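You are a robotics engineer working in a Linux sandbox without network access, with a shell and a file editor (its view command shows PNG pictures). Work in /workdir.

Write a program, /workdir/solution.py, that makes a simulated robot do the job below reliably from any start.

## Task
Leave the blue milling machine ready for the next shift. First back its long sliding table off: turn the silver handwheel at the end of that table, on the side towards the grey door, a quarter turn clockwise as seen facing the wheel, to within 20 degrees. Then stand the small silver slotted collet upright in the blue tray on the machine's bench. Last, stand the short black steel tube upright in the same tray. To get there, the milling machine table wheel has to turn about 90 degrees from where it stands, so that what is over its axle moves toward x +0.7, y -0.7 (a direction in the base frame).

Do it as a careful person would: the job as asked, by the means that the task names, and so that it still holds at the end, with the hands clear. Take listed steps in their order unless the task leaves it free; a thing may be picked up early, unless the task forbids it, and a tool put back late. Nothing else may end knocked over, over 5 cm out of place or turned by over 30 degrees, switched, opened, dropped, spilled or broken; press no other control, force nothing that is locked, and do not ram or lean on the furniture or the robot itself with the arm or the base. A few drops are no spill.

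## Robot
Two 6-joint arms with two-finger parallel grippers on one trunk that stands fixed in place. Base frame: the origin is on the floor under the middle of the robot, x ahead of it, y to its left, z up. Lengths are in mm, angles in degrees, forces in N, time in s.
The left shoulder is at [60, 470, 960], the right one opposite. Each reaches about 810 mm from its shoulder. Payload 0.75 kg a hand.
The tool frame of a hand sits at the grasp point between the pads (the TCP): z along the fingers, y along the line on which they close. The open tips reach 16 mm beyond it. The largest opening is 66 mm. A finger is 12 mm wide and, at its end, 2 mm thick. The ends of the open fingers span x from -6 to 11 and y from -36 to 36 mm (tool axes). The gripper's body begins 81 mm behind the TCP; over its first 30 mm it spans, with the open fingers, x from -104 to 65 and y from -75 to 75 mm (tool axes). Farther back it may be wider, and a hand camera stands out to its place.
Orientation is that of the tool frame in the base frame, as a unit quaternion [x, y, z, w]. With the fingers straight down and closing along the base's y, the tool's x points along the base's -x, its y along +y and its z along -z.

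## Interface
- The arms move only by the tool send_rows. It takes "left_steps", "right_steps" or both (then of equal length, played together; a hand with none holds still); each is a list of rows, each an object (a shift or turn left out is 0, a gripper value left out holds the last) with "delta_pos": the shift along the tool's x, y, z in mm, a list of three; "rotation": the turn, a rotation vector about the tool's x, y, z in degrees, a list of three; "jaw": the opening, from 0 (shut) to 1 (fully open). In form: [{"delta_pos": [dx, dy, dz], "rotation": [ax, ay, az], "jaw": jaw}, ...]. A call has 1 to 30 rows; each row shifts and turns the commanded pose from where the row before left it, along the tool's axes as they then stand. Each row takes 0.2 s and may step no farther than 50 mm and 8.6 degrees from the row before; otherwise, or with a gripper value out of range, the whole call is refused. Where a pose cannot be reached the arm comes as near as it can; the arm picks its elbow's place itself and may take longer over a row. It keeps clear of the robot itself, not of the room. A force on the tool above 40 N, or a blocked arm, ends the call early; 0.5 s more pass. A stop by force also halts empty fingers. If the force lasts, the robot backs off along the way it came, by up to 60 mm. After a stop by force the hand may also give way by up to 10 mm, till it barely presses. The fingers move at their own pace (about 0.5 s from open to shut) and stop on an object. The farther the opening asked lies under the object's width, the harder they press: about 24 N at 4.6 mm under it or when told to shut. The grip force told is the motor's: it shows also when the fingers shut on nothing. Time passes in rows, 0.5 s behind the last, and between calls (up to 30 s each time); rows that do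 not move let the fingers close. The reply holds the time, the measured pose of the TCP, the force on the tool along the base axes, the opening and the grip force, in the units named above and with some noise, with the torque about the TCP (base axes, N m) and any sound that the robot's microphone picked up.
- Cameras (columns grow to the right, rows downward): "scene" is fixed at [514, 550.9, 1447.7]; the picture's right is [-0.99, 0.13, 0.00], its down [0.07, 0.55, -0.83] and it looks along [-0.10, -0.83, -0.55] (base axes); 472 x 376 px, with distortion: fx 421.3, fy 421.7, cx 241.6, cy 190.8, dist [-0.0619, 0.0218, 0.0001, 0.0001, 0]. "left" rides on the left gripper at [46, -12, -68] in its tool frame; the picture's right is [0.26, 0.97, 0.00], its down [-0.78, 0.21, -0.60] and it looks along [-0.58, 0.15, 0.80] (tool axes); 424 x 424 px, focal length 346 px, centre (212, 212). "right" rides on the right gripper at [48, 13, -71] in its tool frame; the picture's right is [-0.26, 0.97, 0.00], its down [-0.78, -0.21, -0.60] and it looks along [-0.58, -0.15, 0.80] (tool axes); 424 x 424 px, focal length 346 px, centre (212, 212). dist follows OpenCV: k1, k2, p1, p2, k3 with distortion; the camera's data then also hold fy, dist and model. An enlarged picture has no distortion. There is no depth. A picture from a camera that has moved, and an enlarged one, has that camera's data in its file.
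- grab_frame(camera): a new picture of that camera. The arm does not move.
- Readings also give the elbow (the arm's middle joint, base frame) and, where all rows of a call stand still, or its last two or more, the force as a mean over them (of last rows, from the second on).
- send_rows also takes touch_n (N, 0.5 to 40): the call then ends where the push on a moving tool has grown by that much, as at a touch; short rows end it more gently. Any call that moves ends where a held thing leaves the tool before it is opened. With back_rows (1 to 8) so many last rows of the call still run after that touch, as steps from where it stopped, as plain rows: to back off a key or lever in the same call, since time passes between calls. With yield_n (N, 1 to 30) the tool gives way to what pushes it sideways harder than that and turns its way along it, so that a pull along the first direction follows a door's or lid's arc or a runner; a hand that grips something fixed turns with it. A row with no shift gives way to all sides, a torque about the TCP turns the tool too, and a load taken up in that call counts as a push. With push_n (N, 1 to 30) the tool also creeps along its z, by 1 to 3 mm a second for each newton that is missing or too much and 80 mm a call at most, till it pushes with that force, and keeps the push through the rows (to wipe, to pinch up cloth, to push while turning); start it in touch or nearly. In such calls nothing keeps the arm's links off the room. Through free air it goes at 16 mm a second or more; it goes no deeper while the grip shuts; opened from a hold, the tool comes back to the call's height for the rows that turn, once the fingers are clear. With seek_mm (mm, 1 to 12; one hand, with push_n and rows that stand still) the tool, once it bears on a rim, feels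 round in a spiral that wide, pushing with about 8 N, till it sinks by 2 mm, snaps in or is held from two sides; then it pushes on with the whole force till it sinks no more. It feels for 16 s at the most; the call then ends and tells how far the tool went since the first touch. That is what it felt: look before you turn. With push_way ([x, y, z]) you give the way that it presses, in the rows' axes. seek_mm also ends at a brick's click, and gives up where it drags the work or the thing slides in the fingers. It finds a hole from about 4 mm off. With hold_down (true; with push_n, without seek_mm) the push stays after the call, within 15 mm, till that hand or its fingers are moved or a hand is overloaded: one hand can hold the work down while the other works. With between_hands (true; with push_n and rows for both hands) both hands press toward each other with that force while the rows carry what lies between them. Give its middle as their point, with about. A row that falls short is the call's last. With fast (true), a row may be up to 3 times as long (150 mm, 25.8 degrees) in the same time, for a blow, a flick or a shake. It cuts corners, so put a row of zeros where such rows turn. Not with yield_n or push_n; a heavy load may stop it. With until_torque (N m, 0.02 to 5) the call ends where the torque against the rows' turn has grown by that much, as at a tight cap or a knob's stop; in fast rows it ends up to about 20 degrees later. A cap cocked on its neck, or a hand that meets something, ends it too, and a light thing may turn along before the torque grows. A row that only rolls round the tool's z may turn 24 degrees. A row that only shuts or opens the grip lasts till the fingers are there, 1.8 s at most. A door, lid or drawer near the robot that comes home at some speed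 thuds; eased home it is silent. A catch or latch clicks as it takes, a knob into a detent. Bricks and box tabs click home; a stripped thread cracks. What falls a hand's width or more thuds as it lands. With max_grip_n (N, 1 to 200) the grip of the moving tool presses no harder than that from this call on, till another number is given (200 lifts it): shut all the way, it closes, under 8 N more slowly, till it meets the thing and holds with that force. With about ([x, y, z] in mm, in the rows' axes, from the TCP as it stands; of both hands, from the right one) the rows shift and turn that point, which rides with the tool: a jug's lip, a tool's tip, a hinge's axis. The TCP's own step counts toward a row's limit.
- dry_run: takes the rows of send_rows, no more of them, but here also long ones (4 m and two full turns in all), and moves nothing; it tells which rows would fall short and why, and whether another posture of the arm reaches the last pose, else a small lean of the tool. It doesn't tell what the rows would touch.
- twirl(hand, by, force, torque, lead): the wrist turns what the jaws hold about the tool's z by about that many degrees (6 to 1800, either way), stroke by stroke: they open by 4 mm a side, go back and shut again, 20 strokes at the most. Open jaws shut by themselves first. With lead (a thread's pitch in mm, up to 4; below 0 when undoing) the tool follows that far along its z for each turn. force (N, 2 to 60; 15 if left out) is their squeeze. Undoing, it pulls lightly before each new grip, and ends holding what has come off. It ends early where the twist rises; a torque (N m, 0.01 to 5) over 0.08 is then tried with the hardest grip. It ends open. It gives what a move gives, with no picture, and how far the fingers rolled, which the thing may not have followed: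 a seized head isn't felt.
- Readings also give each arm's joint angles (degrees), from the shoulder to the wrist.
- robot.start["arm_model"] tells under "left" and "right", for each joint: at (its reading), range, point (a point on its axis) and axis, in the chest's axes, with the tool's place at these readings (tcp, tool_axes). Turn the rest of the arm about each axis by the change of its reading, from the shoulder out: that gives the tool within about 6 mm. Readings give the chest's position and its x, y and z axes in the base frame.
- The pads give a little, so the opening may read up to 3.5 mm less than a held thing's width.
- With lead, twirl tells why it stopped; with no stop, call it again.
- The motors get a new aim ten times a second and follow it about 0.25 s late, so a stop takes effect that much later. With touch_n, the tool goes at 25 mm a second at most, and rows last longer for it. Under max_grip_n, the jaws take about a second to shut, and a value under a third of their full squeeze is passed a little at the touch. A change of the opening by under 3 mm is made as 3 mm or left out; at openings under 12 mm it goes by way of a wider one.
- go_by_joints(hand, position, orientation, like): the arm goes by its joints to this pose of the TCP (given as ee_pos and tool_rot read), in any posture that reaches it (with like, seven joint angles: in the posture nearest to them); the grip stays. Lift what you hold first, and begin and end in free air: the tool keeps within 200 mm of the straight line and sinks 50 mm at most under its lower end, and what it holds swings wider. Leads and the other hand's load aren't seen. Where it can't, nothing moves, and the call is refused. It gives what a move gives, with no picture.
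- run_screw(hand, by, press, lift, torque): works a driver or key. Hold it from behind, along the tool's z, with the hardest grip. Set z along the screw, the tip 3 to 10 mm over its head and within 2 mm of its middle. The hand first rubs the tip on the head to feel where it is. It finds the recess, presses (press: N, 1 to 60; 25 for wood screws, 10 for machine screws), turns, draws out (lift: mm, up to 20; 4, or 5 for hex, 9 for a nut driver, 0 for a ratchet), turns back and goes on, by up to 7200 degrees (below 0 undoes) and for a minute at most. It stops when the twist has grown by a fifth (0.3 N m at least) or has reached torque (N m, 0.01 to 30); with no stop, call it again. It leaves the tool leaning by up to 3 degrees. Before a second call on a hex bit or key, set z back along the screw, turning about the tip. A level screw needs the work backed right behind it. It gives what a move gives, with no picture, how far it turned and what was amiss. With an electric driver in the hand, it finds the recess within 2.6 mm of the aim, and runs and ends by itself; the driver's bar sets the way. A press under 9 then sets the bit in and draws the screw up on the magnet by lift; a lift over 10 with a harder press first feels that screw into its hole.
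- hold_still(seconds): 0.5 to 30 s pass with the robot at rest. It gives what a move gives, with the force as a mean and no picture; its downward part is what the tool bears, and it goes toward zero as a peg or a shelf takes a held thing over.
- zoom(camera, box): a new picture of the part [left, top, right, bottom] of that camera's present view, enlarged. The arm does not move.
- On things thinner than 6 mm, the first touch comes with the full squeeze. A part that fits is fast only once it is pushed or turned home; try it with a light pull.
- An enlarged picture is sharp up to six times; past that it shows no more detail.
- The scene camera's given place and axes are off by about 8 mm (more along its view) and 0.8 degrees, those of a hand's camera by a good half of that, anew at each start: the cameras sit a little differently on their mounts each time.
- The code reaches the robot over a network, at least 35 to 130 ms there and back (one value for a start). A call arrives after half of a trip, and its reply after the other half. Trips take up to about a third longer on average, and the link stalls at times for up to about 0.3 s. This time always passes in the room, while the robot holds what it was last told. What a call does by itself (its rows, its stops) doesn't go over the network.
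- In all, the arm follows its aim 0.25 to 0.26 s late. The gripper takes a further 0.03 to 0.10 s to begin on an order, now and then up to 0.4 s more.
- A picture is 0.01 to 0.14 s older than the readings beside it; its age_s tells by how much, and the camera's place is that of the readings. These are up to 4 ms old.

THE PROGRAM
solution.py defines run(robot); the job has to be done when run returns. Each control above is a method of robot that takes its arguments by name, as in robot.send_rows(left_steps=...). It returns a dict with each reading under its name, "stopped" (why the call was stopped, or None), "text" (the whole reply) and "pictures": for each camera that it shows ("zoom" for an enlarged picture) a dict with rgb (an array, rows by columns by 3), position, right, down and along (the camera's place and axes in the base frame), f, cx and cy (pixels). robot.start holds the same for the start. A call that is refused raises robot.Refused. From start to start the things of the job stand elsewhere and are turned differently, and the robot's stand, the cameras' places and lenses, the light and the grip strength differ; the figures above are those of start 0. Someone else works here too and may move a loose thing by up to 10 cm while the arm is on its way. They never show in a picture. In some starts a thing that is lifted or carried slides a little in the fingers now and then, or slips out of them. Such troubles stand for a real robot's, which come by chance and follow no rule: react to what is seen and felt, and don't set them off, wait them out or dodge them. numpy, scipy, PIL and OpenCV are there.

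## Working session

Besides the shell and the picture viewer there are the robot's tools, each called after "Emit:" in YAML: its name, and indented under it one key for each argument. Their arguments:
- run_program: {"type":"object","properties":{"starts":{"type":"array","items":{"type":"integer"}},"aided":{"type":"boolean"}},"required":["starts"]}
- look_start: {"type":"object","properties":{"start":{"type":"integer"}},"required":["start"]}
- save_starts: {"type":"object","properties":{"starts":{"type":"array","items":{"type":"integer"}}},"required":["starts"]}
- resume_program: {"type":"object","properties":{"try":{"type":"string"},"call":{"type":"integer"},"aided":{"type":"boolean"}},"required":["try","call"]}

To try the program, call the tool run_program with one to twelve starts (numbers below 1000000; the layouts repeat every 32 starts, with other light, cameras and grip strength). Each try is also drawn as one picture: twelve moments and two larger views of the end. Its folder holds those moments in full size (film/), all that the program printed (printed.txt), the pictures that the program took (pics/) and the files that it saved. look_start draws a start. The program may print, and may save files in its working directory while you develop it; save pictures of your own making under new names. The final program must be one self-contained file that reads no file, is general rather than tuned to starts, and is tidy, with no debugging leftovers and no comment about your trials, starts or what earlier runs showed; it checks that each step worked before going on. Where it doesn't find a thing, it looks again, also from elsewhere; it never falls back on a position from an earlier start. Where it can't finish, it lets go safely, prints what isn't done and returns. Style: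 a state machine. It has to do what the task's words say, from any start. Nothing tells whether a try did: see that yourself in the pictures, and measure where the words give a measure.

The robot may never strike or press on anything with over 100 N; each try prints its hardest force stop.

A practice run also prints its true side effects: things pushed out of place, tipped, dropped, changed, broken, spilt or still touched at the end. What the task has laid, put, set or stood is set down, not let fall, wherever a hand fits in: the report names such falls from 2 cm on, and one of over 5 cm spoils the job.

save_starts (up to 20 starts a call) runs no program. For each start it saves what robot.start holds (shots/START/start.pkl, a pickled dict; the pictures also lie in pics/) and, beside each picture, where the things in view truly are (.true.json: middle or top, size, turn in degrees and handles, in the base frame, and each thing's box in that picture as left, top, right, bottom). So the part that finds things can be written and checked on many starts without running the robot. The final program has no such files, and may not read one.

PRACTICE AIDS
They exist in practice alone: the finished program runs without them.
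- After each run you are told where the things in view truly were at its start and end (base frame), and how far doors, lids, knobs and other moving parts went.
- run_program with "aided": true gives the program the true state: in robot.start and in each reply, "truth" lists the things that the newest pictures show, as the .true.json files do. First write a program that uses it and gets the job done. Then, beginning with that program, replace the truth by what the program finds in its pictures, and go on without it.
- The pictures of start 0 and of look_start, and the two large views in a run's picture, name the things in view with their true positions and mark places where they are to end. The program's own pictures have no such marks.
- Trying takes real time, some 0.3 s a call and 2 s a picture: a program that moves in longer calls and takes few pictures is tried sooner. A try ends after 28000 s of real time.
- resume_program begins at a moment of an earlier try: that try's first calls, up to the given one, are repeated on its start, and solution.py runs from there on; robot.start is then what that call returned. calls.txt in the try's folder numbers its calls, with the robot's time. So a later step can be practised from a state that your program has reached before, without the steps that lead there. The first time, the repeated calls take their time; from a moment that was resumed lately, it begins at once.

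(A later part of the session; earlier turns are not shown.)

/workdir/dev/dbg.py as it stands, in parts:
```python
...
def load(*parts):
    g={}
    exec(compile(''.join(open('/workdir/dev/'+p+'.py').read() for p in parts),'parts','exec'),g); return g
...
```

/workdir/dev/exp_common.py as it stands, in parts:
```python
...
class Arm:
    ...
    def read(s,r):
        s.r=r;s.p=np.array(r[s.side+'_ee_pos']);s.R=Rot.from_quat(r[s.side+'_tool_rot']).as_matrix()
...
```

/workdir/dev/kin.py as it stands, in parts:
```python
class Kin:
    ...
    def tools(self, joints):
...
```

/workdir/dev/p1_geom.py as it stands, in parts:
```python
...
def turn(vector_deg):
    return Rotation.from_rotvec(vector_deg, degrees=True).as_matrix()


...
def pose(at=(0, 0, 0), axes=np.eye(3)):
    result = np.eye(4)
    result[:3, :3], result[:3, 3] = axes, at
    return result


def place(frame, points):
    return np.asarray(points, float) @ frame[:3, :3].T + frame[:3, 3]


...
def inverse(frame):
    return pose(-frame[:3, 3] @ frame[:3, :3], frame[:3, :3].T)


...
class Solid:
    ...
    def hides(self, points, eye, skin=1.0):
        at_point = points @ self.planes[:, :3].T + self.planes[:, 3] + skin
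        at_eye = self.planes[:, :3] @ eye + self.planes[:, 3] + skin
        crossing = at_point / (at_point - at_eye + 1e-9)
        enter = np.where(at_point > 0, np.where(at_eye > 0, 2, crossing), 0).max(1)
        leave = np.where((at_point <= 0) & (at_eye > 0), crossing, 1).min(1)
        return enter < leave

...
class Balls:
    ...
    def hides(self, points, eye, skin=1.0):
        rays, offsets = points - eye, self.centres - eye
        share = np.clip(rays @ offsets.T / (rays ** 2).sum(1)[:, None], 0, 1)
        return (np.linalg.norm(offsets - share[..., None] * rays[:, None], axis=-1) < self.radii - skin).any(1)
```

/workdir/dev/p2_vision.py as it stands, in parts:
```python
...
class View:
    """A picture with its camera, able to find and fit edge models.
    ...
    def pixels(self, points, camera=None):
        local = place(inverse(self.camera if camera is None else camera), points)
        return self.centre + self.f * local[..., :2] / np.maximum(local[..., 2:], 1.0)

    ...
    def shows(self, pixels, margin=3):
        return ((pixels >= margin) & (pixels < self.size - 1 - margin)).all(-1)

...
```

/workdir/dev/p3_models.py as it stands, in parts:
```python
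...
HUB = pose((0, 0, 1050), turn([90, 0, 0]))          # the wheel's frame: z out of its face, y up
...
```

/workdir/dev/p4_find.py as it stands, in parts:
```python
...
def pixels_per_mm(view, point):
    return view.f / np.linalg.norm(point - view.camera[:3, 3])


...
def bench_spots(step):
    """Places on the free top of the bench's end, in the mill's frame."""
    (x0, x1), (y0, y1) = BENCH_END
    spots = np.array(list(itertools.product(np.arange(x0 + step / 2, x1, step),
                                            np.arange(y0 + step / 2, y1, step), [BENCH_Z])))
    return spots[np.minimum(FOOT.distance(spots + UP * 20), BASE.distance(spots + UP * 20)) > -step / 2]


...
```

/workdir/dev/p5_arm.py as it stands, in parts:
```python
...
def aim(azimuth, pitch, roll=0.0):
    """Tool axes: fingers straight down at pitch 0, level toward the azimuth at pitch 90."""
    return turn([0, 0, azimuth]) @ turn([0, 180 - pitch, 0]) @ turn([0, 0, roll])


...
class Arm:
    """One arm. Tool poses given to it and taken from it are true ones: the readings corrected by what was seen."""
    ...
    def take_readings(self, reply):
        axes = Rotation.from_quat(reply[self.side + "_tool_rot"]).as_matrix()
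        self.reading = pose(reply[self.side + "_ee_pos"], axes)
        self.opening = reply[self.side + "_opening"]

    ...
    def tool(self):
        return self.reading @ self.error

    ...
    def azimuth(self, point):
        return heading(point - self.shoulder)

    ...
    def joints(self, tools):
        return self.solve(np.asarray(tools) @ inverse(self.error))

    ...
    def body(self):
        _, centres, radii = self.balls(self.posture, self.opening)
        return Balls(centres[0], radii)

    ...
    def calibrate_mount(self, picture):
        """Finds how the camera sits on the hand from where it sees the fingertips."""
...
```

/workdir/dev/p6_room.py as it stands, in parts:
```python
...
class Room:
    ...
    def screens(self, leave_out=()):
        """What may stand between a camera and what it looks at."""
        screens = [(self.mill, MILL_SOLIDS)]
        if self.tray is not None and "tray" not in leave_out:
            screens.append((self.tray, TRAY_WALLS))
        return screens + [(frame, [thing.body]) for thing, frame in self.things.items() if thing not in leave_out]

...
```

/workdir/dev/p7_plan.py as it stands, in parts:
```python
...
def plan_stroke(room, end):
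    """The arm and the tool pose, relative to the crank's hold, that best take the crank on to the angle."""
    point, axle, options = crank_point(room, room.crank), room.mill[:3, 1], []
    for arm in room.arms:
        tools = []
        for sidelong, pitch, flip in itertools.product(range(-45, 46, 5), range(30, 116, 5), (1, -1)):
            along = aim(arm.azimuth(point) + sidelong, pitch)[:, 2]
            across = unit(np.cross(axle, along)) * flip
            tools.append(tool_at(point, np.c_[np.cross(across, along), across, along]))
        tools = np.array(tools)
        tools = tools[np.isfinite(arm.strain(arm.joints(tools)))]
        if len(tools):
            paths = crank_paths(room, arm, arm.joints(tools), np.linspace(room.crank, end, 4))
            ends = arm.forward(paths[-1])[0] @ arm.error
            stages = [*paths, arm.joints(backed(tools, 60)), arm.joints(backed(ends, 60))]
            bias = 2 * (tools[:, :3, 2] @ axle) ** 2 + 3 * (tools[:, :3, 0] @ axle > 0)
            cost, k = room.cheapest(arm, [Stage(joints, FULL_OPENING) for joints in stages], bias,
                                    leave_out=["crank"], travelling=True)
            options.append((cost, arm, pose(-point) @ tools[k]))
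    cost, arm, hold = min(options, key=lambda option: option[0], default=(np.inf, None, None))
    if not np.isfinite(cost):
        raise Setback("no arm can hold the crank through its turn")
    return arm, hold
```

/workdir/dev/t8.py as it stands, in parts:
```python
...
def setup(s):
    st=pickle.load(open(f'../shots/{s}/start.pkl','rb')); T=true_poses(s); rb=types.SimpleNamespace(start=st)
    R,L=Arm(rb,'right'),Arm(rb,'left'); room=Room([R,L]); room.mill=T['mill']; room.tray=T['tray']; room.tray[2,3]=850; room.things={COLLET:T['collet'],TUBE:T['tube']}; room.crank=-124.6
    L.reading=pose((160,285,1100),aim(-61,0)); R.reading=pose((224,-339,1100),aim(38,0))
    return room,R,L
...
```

```bash
cd /workdir/dev && python - <<'EOF'
s=open('p7_plan.py').read()
s=s.replace("bias = 2 * (tools[:, :3, 2] @ axle) ** 2 + 3 * (tools[:, :3, 0] @ axle > 0)","bias = 2 * (tools[:, :3, 2] @ axle) ** 2 + 3 * (tools[:, :3, 0] @ axle > 0) + (paths[0, :, 3] / 80) ** 2")
open('p7_plan.py','w').write(s)
EOF
python t8.py w 0 1 2 3 4 6 9; time python t8.py t
```

```text
0 r [ 17.  46.  51. -25.  46. -26.] [ 19.  50.  51. -25.  50. -26.] cl40 t0.3 r [ 18.  49.  50. -24.  50. -27.] [ 18.  52.  50. -24.  48. -30.] cl39 t0.5
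1 r [ 24.  24.  28. -50.  17. -35.] [ 27.  29.  28. -50.  31. -35.] cl27 t0.2 r [ 26.  30.  33. -58.  23. -27.] [ 25.  32.  33. -58.  19. -28.] cl31 t0.4
2 r [ 24.  24.  29. -50.  17. -35.] [ 27.  29.  29. -50.  31. -35.] cl27 t0.2 r [ 26.  30.  33. -59.  23. -27.] [ 25.  32.  33. -59.  19. -28.] cl31 t0.4
3 r [ 24.  25.  29. -50.  17. -35.] [ 27.  29.  29. -50.  31. -35.] cl27 t0.2 r [ 26.  30.  33. -59.  23. -27.] [ 25.  32.  33. -59.  18. -28.] cl31 t0.3
4 r [ 18.  38.  42.  -0.  31. -79.] [ 18.  43.  42.  -0.  39. -78.] cl33 t0.2 r [ 20.  43.  45. -10.  34. -70.] [ 19.  46.  45. -10.  30. -71.] cl30 t0.5
6 r [  9.  60.  68. -14.  49. -35.] [ 11.  64.  68. -14.  52. -34.] cl26 t0.3 r [ 11.  59.  60. -14.  62. -34.] [ 11.  63.  60. -14.  60. -36.] cl34 t0.5
9 r [ 24.  24.  28. -50.  17. -35.] [ 27.  29.  28. -50.  31. -35.] cl27 t0.2 r [ 26.  30.  33. -58.  23. -27.] [ 25.  32.  33. -58.  19. -28.] cl31 t0.3
0
    collet 3.7 r lean 45/13 pick [39.  2. 31. -2.] cl21 place [ 73.  43.  24. -58.] cl13 at [ 27. -18.] t1.1
    tube 1.0 r lean 30/17 pick [66. -9. 40. 16.] cl38 place [ 64.   8.  41. -15.] cl21 at [-27.   9.] t0.6
1
    collet 1.0 r lean 15/13 pick [ 81. -16.  57.  69.] cl21 place [ 68.  16.  65. -75.] cl19 at [-27.   0.] t0.9
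    tube 0.9 r lean 20/17 pick [ 64.  11.  54. -32.] cl26 place [ 66.   7.  52. -20.] cl19 at [27. -0.] t0.8
2
    collet 4.9 r lean 40/13 pick [ 96. -54.  45. 100.] cl21 place [34.  6. 41. -9.] cl9 at [-27.   0.] t1.3
    tube 8.2 r lean 60/13 pick [76. 69. 66. 62.] cl34 place [ 41.  45.  19. 129.] cl6 at [9. 9.] t2.3
3
    collet 1.8 r lean 25/13 pick [104. -28.  37.  63.] cl21 place [ 48. -15.  56.  37.] cl13 at [36.  0.] t0.8
    tube 2.2 r lean 40/17 pick [ 87.  47.  35. -74.] cl25 place [ 47. -12.  37.  19.] cl14 at [-27.   0.] t1.2
4
    collet 1.3 r lean 20/13 pick [122.  23.  37. -62.] cl21 place [65.  2. 50. -4.] cl14 at [36.  0.] t0.9
    tube 2.9 r lean 30/17 pick [97.  4. 27. -7.] cl24 place [ 45.  25.  61. -57.] cl11 at [-18.   9.] t2.1
5
    collet 0.9 r lean 20/13 pick [ 97. -16.  40.  42.] cl21 place [ 73.   4.  47. -10.] cl23 at [-18.   0.] t1.0
    tube 1.6 r lean 30/17 pick [ 55. -16.  48.  33.] cl16 place [ 72.  31.  53. -71.] cl16 at [36.  0.] t1.0
6
    collet 4.5 r lean 25/13 pick [ 35.  18.  64. -48.] cl9 place [ 85.  17.  39. -38.] cl20 at [27. -9.] t1.1
    tube 0.9 r lean 25/17 pick [60. -3. 48.  6.] cl38 place [ 74.  26.  56. -71.] cl19 at [-27.   0.] t0.9
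7
    collet 0.9 r lean 20/13 pick [62. -5. 51. 13.] cl21 place [ 79.  12.  46. -34.] cl19 at [27.  0.] t0.8
    tube 1.0 r lean 20/17 pick [ 57.  20.  67. -70.] cl27 place [ 73. -11.  51.  33.] cl19 at [-27.   0.] t0.9
8
    collet 2.5 r lean 25/13 pick [ 76.   9.  40. -20.] cl12 place [ 47.   8.  53. -18.] cl13 at [36. -0.] t0.5
    tube 2.3 r lean 40/17 pick [ 91.  51.  47. -95.] cl38 place [45.  5. 37. -8.] cl15 at [-18.   0.] t1.3
9
    collet 1.7 r lean 25/13 pick [ 95.  24.  38. -53.] cl21 place [ 52. -11.  52.  25.] cl13 at [-36.   0.] t0.8
    tube 2.2 r lean 35/17 pick [ 84.  19.  28. -30.] cl28 place [44. -9. 44. 15.] cl16 at [18.  0.] t1.0
10
    collet 1.2 r lean 15/13 pick [69. -0. 53.  0.] cl21 place [67.  2. 55. -7.] cl15 at [-36.   0.] t0.9
    tube 1.2 r lean 30/17 pick [69. -4. 38.  7.] cl38 place [66.  5. 40. -9.] cl18 at [18.  0.] t1.4
11
    collet 1.4 r lean 25/13 pick [101.  26.  37. -58.] cl21 place [47.  2. 52. -6.] cl18 at [27.  0.] t0.7
    tube 1.6 r lean 30/17 pick [ 99.  34.  38. -67.] cl38 place [ 56.  17.  48. -34.] cl14 at [-27.  -9.] t1.2
12
    collet 0.8 r lean 20/13 pick [112. -20.  37.  51.] cl21 place [74. -4. 46. 11.] cl19 at [27.  0.] t0.8
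    tube 0.8 r lean 20/17 pick [ 96.  11.  41. -30.] cl38 place [ 66.  16.  58. -51.] cl19 at [-27.   0.] t1.1
13
    collet 0.9 r lean 20/13 pick [ 87.  12.  42. -32.] cl21 place [ 71.  20.  59. -70.] cl19 at [27. -0.] t0.9
    tube 0.9 r lean 25/17 pick [61. -6. 48. 14.] cl34 place [72.  4. 43. -8.] cl18 at [-27.   0.] t0.8
14
    collet 2.2 r lean 35/13 pick [ 63. -19.  35.  31.] cl21 place [ 48. -19.  44.  33.] cl13 at [27.  0.] t0.7
    tube 2.3 r lean 40/17 pick [48. -1. 35.  1.] cl38 place [ 48. -20.  39.  32.] cl14 at [-27.  -9.] t0.9
15
    collet 0.8 r lean 20/13 pick [ 85.   9.  42. -25.] cl21 place [77.  3. 45. -8.] cl20 at [27. -0.] t0.9
    tube 1.6 r lean 30/17 pick [45. -6. 49. 13.] cl22 place [ 84. -28.  41.  55.] cl17 at [-27.   0.] t1.0
16
    collet 2.4 r lean 35/13 pick [ 91. -44.  39.  80.] cl21 place [44. -7. 42. 12.] cl13 at [27. -0.] t0.9
    tube 2.2 r lean 40/17 pick [ 85.  49.  44. -87.] cl38 place [49.  4. 35. -7.] cl13 at [-27.  -9.] t0.8
17
    collet 1.4 r lean 20/13 pick [107. -19.  38.  51.] cl21 place [57. -5. 54. 15.] cl14 at [-36.  -0.] t0.8
    tube 3.4 r lean 35/17 pick [ 77. -30.  36.  51.] cl20 place [ 45.  29.  54. -54.] cl10 at [18. -9.] t2.5
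18
    collet 2.1 r lean 25/13 pick [ 88.  21.  39. -46.] cl21 place [44.  3. 54. -6.] cl13 at [36.  0.] t0.9
    tube 2.9 r lean 45/17 pick [ 72. -49.  34.  72.] cl17 place [ 43.   8.  32. -10.] cl15 at [-27.   0.] t1.2
19
    collet 2.5 r lean 30/13 pick [ 55.  21.  48. -42.] cl20 place [ 48.  11.  47. -21.] cl11 at [36.  0.] t0.7
    tube 2.7 r lean 45/17 pick [ 72.  52.  42. -83.] cl38 place [ 42.   7.  33. -10.] cl13 at [-27.   0.] t1.3
20
    collet 1.3 r lean 15/13 pick [ 91. -17.  58.  88.] cl21 place [ 94.   8.  45. -26.] cl15 at [36.  0.] t1.6
    tube 1.8 r lean 35/17 pick [105. -46.  39.  86.] cl37 place [ 96.  36.  30. -58.] cl16 at [-18.   0.] t3.9
21
    collet 1.1 r lean 15/13 pick [64. -4. 56. 14.] cl18 place [ 83.  11.  51. -41.] cl19 at [27. -0.] t0.8
    tube 0.7 r lean 15/17 pick [74.  1. 53. -2.] cl38 place [76. -5. 54. 20.] cl20 at [-27.   0.] t1.0
22
    collet 4.5 r lean 45/13 pick [34.  2. 34. -3.] cl21 place [38. -6. 32.  8.] cl14 at [-27.  18.] t1.2
    tube 15.1 r lean 55/22 pick [ 31. -43.  37.  55.] cl-0 place [ 47. -54.  37.  71.] cl16 at [36.  9.] t0.4
23
    collet 1.8 r lean 30/13 pick [105. -39.  38.  80.] cl21 place [45. -7. 48. 14.] cl16 at [-27.   0.] t0.7
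    tube 2.7 r lean 35/17 pick [ 84.  34.  35. -58.] cl33 place [ 47.  22.  47. -39.] cl12 at [27.  9.] t1.4
24
    collet 2.0 r lean 30/13 pick [101. -37.  38.  74.] cl21 place [ 46. -13.  49.  27.] cl16 at [18.  9.] t0.9
    tube 3.2 r lean 40/17 pick [ 87.  49.  44. -88.] cl38 place [ 45.  21.  41. -32.] cl10 at [-27.   9.] t2.2
25
    collet 1.4 r lean 25/13 pick [100. -26.  37.  56.] cl21 place [ 52.  18.  56. -46.] cl20 at [18. -9.] t0.9
    tube 1.5 r lean 30/17 pick [ 90.  18.  32. -32.] cl35 place [48. -0. 48.  0.] cl16 at [-36.   0.] t1.2
26
    collet 1.2 r lean 15/13 pick [ 90.  15.  51. -58.] cl21 place [ 66.   5.  56. -18.] cl16 at [-36.  -0.] t0.9
    tube 1.1 r lean 30/17 pick [101.  34.  38. -68.] cl38 place [ 61.  11.  43. -21.] cl18 at [27. -0.] t1.1
27
    collet 2.1 r lean 30/13 pick [47.  1. 46. -1.] cl21 place [ 54. -13.  45.  25.] cl12 at [-27.   0.] t0.9
    tube 2.3 r lean 40/17 pick [ 54. -35.  45.  59.] cl21 place [45. -9. 37. 13.] cl15 at [27.  0.] t1.0
28
    collet 1.9 r lean 25/13 pick [68.  0. 42. -1.] cl21 place [ 46. -14.  56.  33.] cl13 at [36.  0.] t0.8
    tube 2.7 r lean 45/17 pick [40. -2. 33.  2.] cl38 place [ 49. -24.  33.  34.] cl14 at [-27.  -0.] t0.8
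29
    collet 1.3 r lean 30/13 pick [ 77.  23.  37. -43.] cl21 place [63.  0. 39. -0.] cl22 at [18.  9.] t1.0
    tube 1.8 r lean 30/17 pick [ 63. -24.  48.  50.] cl21 place [ 66.  15.  42. -30.] cl13 at [-36.  -9.] t1.3
30
    collet 11.3 r lean 50/19 pick [  93.   54.   70. -126.] cl27 place [ 31.  43.  46. -60.] cl6 at [-27.   0.] t2.7
    tube 7.0 r lean 55/16 pick [ 60. -59.  73. 109.] cl15 place [ 33.  29.  28. -36.] cl7 at [27. -9.] t2.1
31
    collet 0.8 r lean 15/13 pick [91. -5. 45. 17.] cl21 place [ 75.  14.  57. -57.] cl19 at [-27.   0.] t0.9
    tube 0.7 r lean 15/17 pick [113. -10.  42.  33.] cl38 place [66. -1. 57.  3.] cl20 at [27.  0.] t1.0
real	0m37.169s
user	1m6.006s
sys	0m6.104s
```

```bash
cd /workdir && ls runs/*/pics | grep -i zoom | head; f=$(ls runs/*/pics/*zoom*.json | head -1); echo $f; cat $f; python -c "
from PIL import Image;import glob
for f in sorted(glob.glob('runs/*/pics/*zoom*.png'))[:40:5]: print(f,Image.open(f).size)"; cd dev; cat > t10.py <<'EOF'
from t8 import *
np.set_printoptions(precision=1)
for s in range(40):
    st=pickle.load(open(f'../shots/{s}/start.pkl','rb')); rb=types.SimpleNamespace(start=st); out='%d'%s
    for side in ('right','left'):
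        a=Arm(rb,side); a.calibrate_mount(st['pictures'][side]); d=a.mount@inverse(a.given_mount); out+='  %s %.2f %s %s'%(side[0],a.mount_score,place(inverse(d),[0,0,10])-[0,0,10],a.reading[:3,3].round())
    print(out)
EOF
python t10.py
```

```text
001_zoom.json
001_zoom.png
001_zoom.json
001_zoom.png
001_zoom.json
001_zoom.png
001_zoom.json
001_zoom.png
002_zoom.json
002_zoom.png
runs/004_start3/pics/001_zoom.json
{"position": [1039.8, -250.0, 1611.2], "right": [0.1994, 0.9799, 0.0], "down": [0.6988, -0.1422, -0.7011], "along": [-0.687, 0.1398, -0.7131], "f": 880.5, "cx": 160.6, "cy": -66.4, "age_s": 0.109}runs/004_start3/pics/001_zoom.png (472, 376)
runs/005_start3/pics/003_zoom.png (472, 376)
runs/005_start4/pics/004_zoom.png (472, 376)
runs/006_start15/pics/005_zoom.png (472, 376)
runs/006_start16/pics/001_zoom.png (472, 376)
runs/006_start16/pics/006_zoom.png (472, 376)
runs/006_start2/pics/002_zoom.png (472, 376)
runs/006_start2/pics/007_zoom.png (472, 376)
0  r 0.70 [1.9 5.  0.2] [ 334. -251. 1078.]  l 0.88 [-9.7  2.3  8.9] [ 285.   54. 1076.]
1  r 0.83 [ 0.2 -0.4  0.3] [ 331. -256. 1121.]  l 0.76 [ 1.6 -4.5 -0.7] [ 281.   66. 1106.]
2  r 0.82 [ 6.8 -3.6 -2.3] [ 356. -220. 1077.]  l 0.86 [ 1.4 -1.5  1.8] [ 280.   75. 1077.]
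3  r 0.78 [ 0.7 -1.2 -1.3] [ 277. -222. 1157.]  l 0.86 [-9.1  2.8 10.8] [ 287.   37. 1076.]
4  r 0.70 [ 1.2 -1.5  1.6] [ 334. -371. 1106.]  l 0.71 [ 0.3 -2.8 -5.5] [ 289.   26. 1075.]
5  r 0.74 [  0.3   1.8 -11.3] [ 319. -372. 1078.]  l 0.80 [-0.1 -1.   1.4] [ 396.  470. 1072.]
6  r 0.56 [ 7.  -1.5  2.4] [ 220. -793. 1110.]  l 0.82 [-0.2 -4.  -1.2] [ 397.  470. 1110.]
7  r 0.75 [-1.2 -0.3  0.4] [ 315. -376. 1078.]  l 0.71 [-5.   2.6  0.6] [ 290.   11. 1075.]
8  r 0.60 [-1.6  2.9 -3.7] [ 344. -237. 1077.]  l 0.79 [ 0.4  0.7 -1.6] [ 284.   55. 1075.]
9  r 0.76 [ 3.  -0.5  2.8] [ 329. -259. 1078.]  l 0.70 [ 1.4  4.8 -4.5] [ 283.   60. 1076.]
10  r 0.78 [ 1.7  6.3 -7. ] [ 330. -366. 1078.]  l 0.83 [-2.7 -6.   7.2] [ 290.   11. 1075.]
11  r 0.00 [ 0.  0. -0.] [ 401. -342. 1078.]  l 0.81 [-1.3 -2.1  4.2] [ 282.   62. 1075.]
12  r 0.80 [ 4.4 -1.8 -5.9] [ 315. -276. 1106.]  l 0.78 [ 3.3 -5.9 -3.4] [ 396.  470. 1102.]
13  r 0.82 [ 2.8  7.3 -3.8] [ 283. -308. 1182.]  l 0.86 [-2.2 -7.9 -4.2] [ 290.   14. 1075.]
14  r 0.71 [-1.1  1.6 -1.6] [ 260. -775. 1065.]  l 0.85 [-1.6  2.6  1.4] [ 285.   51. 1075.]
15  r 0.77 [ 2.9  3.3 -6.1] [ 301. -291. 1154.]  l 0.85 [ 5.   2.  -2.9] [ 289.   31. 1075.]
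16  r 0.65 [-0.4 -2.8 -6.9] [ 390. -269. 1077.]  l 0.87 [-1.5  0.8 -1.9] [ 289.   34. 1075.]
17  r 0.81 [2.  2.4 3.3] [ 336. -332. 1078.]  l 0.79 [ 5.   0.5 -5.5] [ 286.   40. 1075.]
18  r 0.63 [-2.6 -0.3 -6.1] [ 349. -230. 1077.]  l 0.80 [-1.3  4.   4.8] [ 276.   90. 1077.]
19  r 0.68 [-0.3 -0.5 -7.2] [ 329. -327. 1132.]  l 0.90 [0.7 1.1 1.7] [ 289.   32. 1076.]
20  r 0.63 [-3.2 -0.1 -0.7] [ 144. -720. 1139.]  l 0.84 [-3.6 -6.1 -3.4] [ 397.  470. 1139.]
21  r 0.54 [-7.1  3.2 10.7] [ 150. -723. 1147.]  l 0.77 [ 5.  -1.5 -5.1] [ 300.  470. 1150.]
22  r 0.52 [-3.8  3.5 11.6] [ 211. -692. 1130.]  l 0.89 [ 1.8 -3.4 -4.5] [ 283.   64. 1075.]
23  r 0.79 [ 3.  4. -0.] [ 371. -272. 1078.]  l 0.79 [ 3.1  2.5 -8.6] [ 289.   27. 1074.]
24  r 0.70 [-6.8  2.6  5.2] [ 352. -227. 1077.]  l 0.77 [ 3.3  0.6 -3.1] [ 282.   58. 1076.]
25  r 0.71 [ 2.6  2.  -3.1] [ 356. -220. 1077.]  l 0.82 [ 3.7 -4.7 -6.2] [ 287.   40. 1076.]
26  r 0.55 [ 0.7  0.5 -3.8] [ 334. -252. 1113.]  l 0.75 [ 2.1 -2.6 -6.5] [ 286.   38. 1075.]
27  r 0.84 [-5.3 -1.9  0.7] [ 428. -375. 1077.]  l 0.80 [ 1.   3.2 -3.7] [ 287.   44. 1075.]
28  r 0.57 [ 9.3  4.8 -9.2] [ 343. -239. 1077.]  l 0.90 [ 2.8  2.2 -6.3] [ 290.   25. 1074.]
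29  r 0.51 [ 2.7  0.9 -3. ] [ 173. -714. 1127.]  l 0.82 [-1.8  0.7 -6.2] [ 397.  470. 1130.]
30  r 0.87 [-0.6  0.3 -0.7] [ 288. -205. 1117.]  l 0.86 [ 2.3  2.8 -1.4] [ 285.   56. 1105.]
31  r 0.71 [-1.5 -8.7  7.6] [ 397. -359. 1101.]  l 0.81 [ 2.1 -4.3 -1. ] [ 287.   25. 1075.]
32  r 0.60 [2.3 1.7 3.3] [ 207. -695. 1127.]  l 0.84 [-10.7   8.6   3.5] [ 287.   43. 1096.]
33  r 0.64 [-0.9  4.1 -5.5] [ 303. -184. 1137.]  l 0.69 [ 5.  -4.8 -6. ] [ 287.   46. 1075.]
34  r 0.90 [ 5.6  1.7 -0.7] [ 311. -280. 1133.]  l 0.77 [-7.1  5.6  4.7] [ 282.   68. 1108.]
35  r 0.72 [-3.5 -2.7  2.6] [ 270. -230. 1149.]  l 0.88 [-4.7  0.6 -4.2] [ 289.   23. 1075.]
36  r 0.76 [-0.8 -0.4 -6.7] [ 326. -331. 1130.]  l 0.77 [-3.1 -3.6  4.6] [ 285.   37. 1075.]
37  r 0.74 [-1.5 -2.5 -0.6] [ 308. -388. 1115.]  l 0.79 [-2.3  1.1  2.8] [ 396.  470. 1110.]
38  r 0.61 [ 2.1 -2.  -1.8] [ 180. -711. 1150.]  l 0.80 [-2.4  0.8  2.8] [ 288.   35. 1075.]
39  r 0.73 [6.1 4.9 0.4] [ 299. -356. 1177.]  l 0.82 [ 3.4 -1.3 -6.6] [ 300.  469. 1158.]
```

```bash
cd /workdir/dev; cat > t11.py <<'EOF'
from t8 import *
for s in range(32):
    room,R,L=setup(s); st=R.robot.start; v=View(st['pictures']['scene']); eye=v.camera[:3,3]
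    pts=np.vstack([place(room.mill,bench_spots(50)),place(room.mill,[HUB[:3,3],(-40,-50,1050)])])
    out='%d cam %s millcam %s inview %.2f'%(s,eye,place(inverse(room.mill),eye),v.shows(v.pixels(pts)).mean())
    for a in (R,L):
        a.take_readings(st); az=a.azimuth(a.tool[:3,3]); o=[]
        for z in (az,0):
            a.reading=pose(a.shoulder+turn([0,0,z])@[220,0,140],aim(z,0)); o.append(a.body().hides(pts,eye).mean())
        out+=' %s az%.0f hid %.2f %.2f'%(a.side[0],az,*o)
    for th,f in room.things.items():
        P=place(f,th.body.corners*1.05); hid=np.zeros(len(P),bool)
        for w,so in room.screens([th]):
            for b in so: hid|=b.hides(place(inverse(w),P),place(inverse(w),eye),0)
        out+=' %s vis %.2f ppm %.2f'%(th.name,(v.shows(v.pixels(P))&~hid).mean(),pixels_per_mm(v,f[:3,3]))
    print(out)
print(R.joints(pose(R.shoulder+[220,0,140],aim(0,0))),R.upper,R.fore,R.hand)
EOF
python t11.py
```

```text
0 cam [ 514.  551. 1448.] millcam [-786.  452. 1448.] inview 0.83 r az39 hid 0.00 0.00 l az-62 hid 0.00 0.00 collet vis 1.00 ppm 0.57 tube vis 1.00 ppm 0.51
1 cam [ -86. -502. 1478.] millcam [-896. -352. 1478.] inview 1.00 r az38 hid 0.37 0.00 l az-61 hid 0.00 0.00 collet vis 1.00 ppm 0.53 tube vis 1.00 ppm 0.50
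2 cam [ 963. -408. 1572.] millcam [ 153. -258. 1572.] inview 1.00 r az40 hid 0.00 0.00 l az-61 hid 0.00 0.00 collet vis 1.00 ppm 0.40 tube vis 1.00 ppm 0.42
3 cam [1040. -250. 1611.] millcam [ 230. -100. 1611.] inview 0.97 r az49 hid 0.00 0.00 l az-62 hid 0.00 0.00 collet vis 1.00 ppm 0.37 tube vis 1.00 ppm 0.36
4 cam [ 903. -660. 1452.] millcam [ 143. -460. 1452.] inview 0.99 r az20 hid 0.00 0.00 l az-63 hid 0.00 0.00 collet vis 1.00 ppm 0.47 tube vis 1.00 ppm 0.46
5 cam [  593. -1121.  1836.] millcam [ 401. -523. 1836.] inview 1.00 r az21 hid 0.00 0.00 l az-0 hid 0.00 0.00 collet vis 1.00 ppm 0.35 tube vis 1.00 ppm 0.32
6 cam [-182. -632. 1895.] millcam [-442. -775. 1895.] inview 1.00 r az-64 hid 0.00 0.09 l az0 hid 0.00 0.00 collet vis 1.00 ppm 0.35 tube vis 1.00 ppm 0.36
7 cam [ 525. -666. 1684.] millcam [  82. -300. 1684.] inview 0.99 r az20 hid 0.00 0.00 l az-63 hid 0.00 0.00 collet vis 1.00 ppm 0.41 tube vis 1.00 ppm 0.44
8 cam [1056. -395. 1531.] millcam [ 246. -245. 1531.] inview 0.98 r az39 hid 0.00 0.00 l az-62 hid 0.00 0.00 collet vis 1.00 ppm 0.38 tube vis 1.00 ppm 0.41
9 cam [ 838. -687. 1477.] millcam [  28. -537. 1477.] inview 1.00 r az38 hid 0.00 0.00 l az-61 hid 0.00 0.00 collet vis 1.00 ppm 0.50 tube vis 1.00 ppm 0.47
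10 cam [ 676. -728. 1569.] millcam [ 232. -237. 1569.] inview 0.96 r az21 hid 0.00 0.00 l az-63 hid 0.00 0.00 collet vis 1.00 ppm 0.42 tube vis 1.00 ppm 0.39
11 cam [1052. -869. 1688.] millcam [ 292. -719. 1688.] inview 1.00 r az21 hid 0.00 0.00 l az-61 hid 0.00 0.00 collet vis 1.00 ppm 0.37 tube vis 1.00 ppm 0.36
12 cam [ 981. -440. 2052.] millcam [ 221. -240. 2052.] inview 1.00 r az37 hid 0.00 0.00 l az-0 hid 0.00 0.00 collet vis 1.00 ppm 0.35 tube vis 1.00 ppm 0.34
13 cam [  489. -1050.  1796.] millcam [ 328. -597. 1796.] inview 1.00 r az36 hid 0.00 0.00 l az-63 hid 0.00 0.00 collet vis 1.00 ppm 0.35 tube vis 1.00 ppm 0.35
14 cam [ 839. -623. 1752.] millcam [ 273. -148. 1752.] inview 1.00 r az-57 hid 0.00 0.00 l az-62 hid 0.00 0.00 collet vis 1.00 ppm 0.30 tube vis 1.00 ppm 0.29
15 cam [ 367.  487. 1535.] millcam [-845.  404. 1535.] inview 0.91 r az37 hid 0.00 0.00 l az-62 hid 0.00 0.00 collet vis 1.00 ppm 0.48 tube vis 1.00 ppm 0.53
16 cam [ 682. -544. 1709.] millcam [-128. -394. 1709.] inview 1.00 r az31 hid 0.00 0.00 l az-62 hid 0.00 0.00 collet vis 1.00 ppm 0.45 tube vis 1.00 ppm 0.48
17 cam [ 906. -526. 1662.] millcam [  96. -326. 1662.] inview 0.99 r az27 hid 0.00 0.00 l az-62 hid 0.00 0.00 collet vis 1.00 ppm 0.38 tube vis 1.00 ppm 0.35
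18 cam [ 876. -400. 1702.] millcam [  66. -250. 1702.] inview 1.00 r az40 hid 0.00 0.00 l az-60 hid 0.00 0.00 collet vis 1.00 ppm 0.33 tube vis 1.00 ppm 0.32
19 cam [ 692. -635. 1621.] millcam [ 178. -260. 1621.] inview 0.94 r az28 hid 0.00 0.00 l az-62 hid 0.00 0.00 collet vis 1.00 ppm 0.43 tube vis 1.00 ppm 0.42
20 cam [  346. -1070.  1711.] millcam [ 191. -562. 1711.] inview 1.00 r az-71 hid 0.00 0.03 l az-0 hid 0.00 0.00 collet vis 1.00 ppm 0.34 tube vis 1.00 ppm 0.34
21 cam [  352. -1144.  1615.] millcam [ 248. -709. 1615.] inview 1.00 r az-70 hid 0.00 0.00 l az0 hid 0.00 0.00 collet vis 0.93 ppm 0.37 tube vis 1.00 ppm 0.37
22 cam [ 327. -884. 1688.] millcam [  97. -695. 1688.] inview 1.00 r az-56 hid 0.00 0.00 l az-61 hid 0.00 0.00 collet vis 1.00 ppm 0.37 tube vis 1.00 ppm 0.39
23 cam [ 838. -741. 1433.] millcam [  28. -591. 1433.] inview 1.00 r az33 hid 0.00 0.00 l az-63 hid 0.00 0.00 collet vis 1.00 ppm 0.50 tube vis 1.00 ppm 0.46
24 cam [ 874. -398. 1663.] millcam [  64. -248. 1663.] inview 1.00 r az40 hid 0.00 0.00 l az-62 hid 0.00 0.00 collet vis 1.00 ppm 0.37 tube vis 1.00 ppm 0.38
25 cam [ 844. -353. 1674.] millcam [  84. -203. 1674.] inview 1.00 r az40 hid 0.00 0.00 l az-62 hid 0.00 0.00 collet vis 1.00 ppm 0.36 tube vis 1.00 ppm 0.36
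26 cam [ 935. -364. 1604.] millcam [ 175. -164. 1604.] inview 0.98 r az38 hid 0.00 0.00 l az-62 hid 0.00 0.00 collet vis 1.00 ppm 0.39 tube vis 1.00 ppm 0.38
27 cam [ 574.  367. 1660.] millcam [-613.  365. 1660.] inview 0.83 r az14 hid 0.00 0.00 l az-62 hid 0.00 0.00 collet vis 1.00 ppm 0.47 tube vis 1.00 ppm 0.45
28 cam [ 639.  360. 1673.] millcam [-563.  406. 1673.] inview 0.91 r az39 hid 0.00 0.00 l az-63 hid 0.00 0.00 collet vis 1.00 ppm 0.43 tube vis 1.00 ppm 0.46
29 cam [  217. -1069.  1640.] millcam [ 149. -802. 1640.] inview 1.00 r az-65 hid 0.00 0.11 l az0 hid 0.00 0.00 collet vis 1.00 ppm 0.36 tube vis 1.00 ppm 0.38
30 cam [ 720. -784. 1954.] millcam [ -90. -634. 1954.] inview 1.00 r az49 hid 0.00 0.00 l az-61 hid 0.00 0.00 collet vis 1.00 ppm 0.36 tube vis 1.00 ppm 0.34
31 cam [ 775. -532. 1688.] millcam [  15. -332. 1688.] inview 1.00 r az18 hid 0.00 0.00 l az-63 hid 0.00 0.00 collet vis 1.00 ppm 0.39 tube vis 1.00 ppm 0.41
[[  0. 105.  96.   0.  98.   0.]] 305.8223503931653 299.99418327694286 199.70786163794355
```

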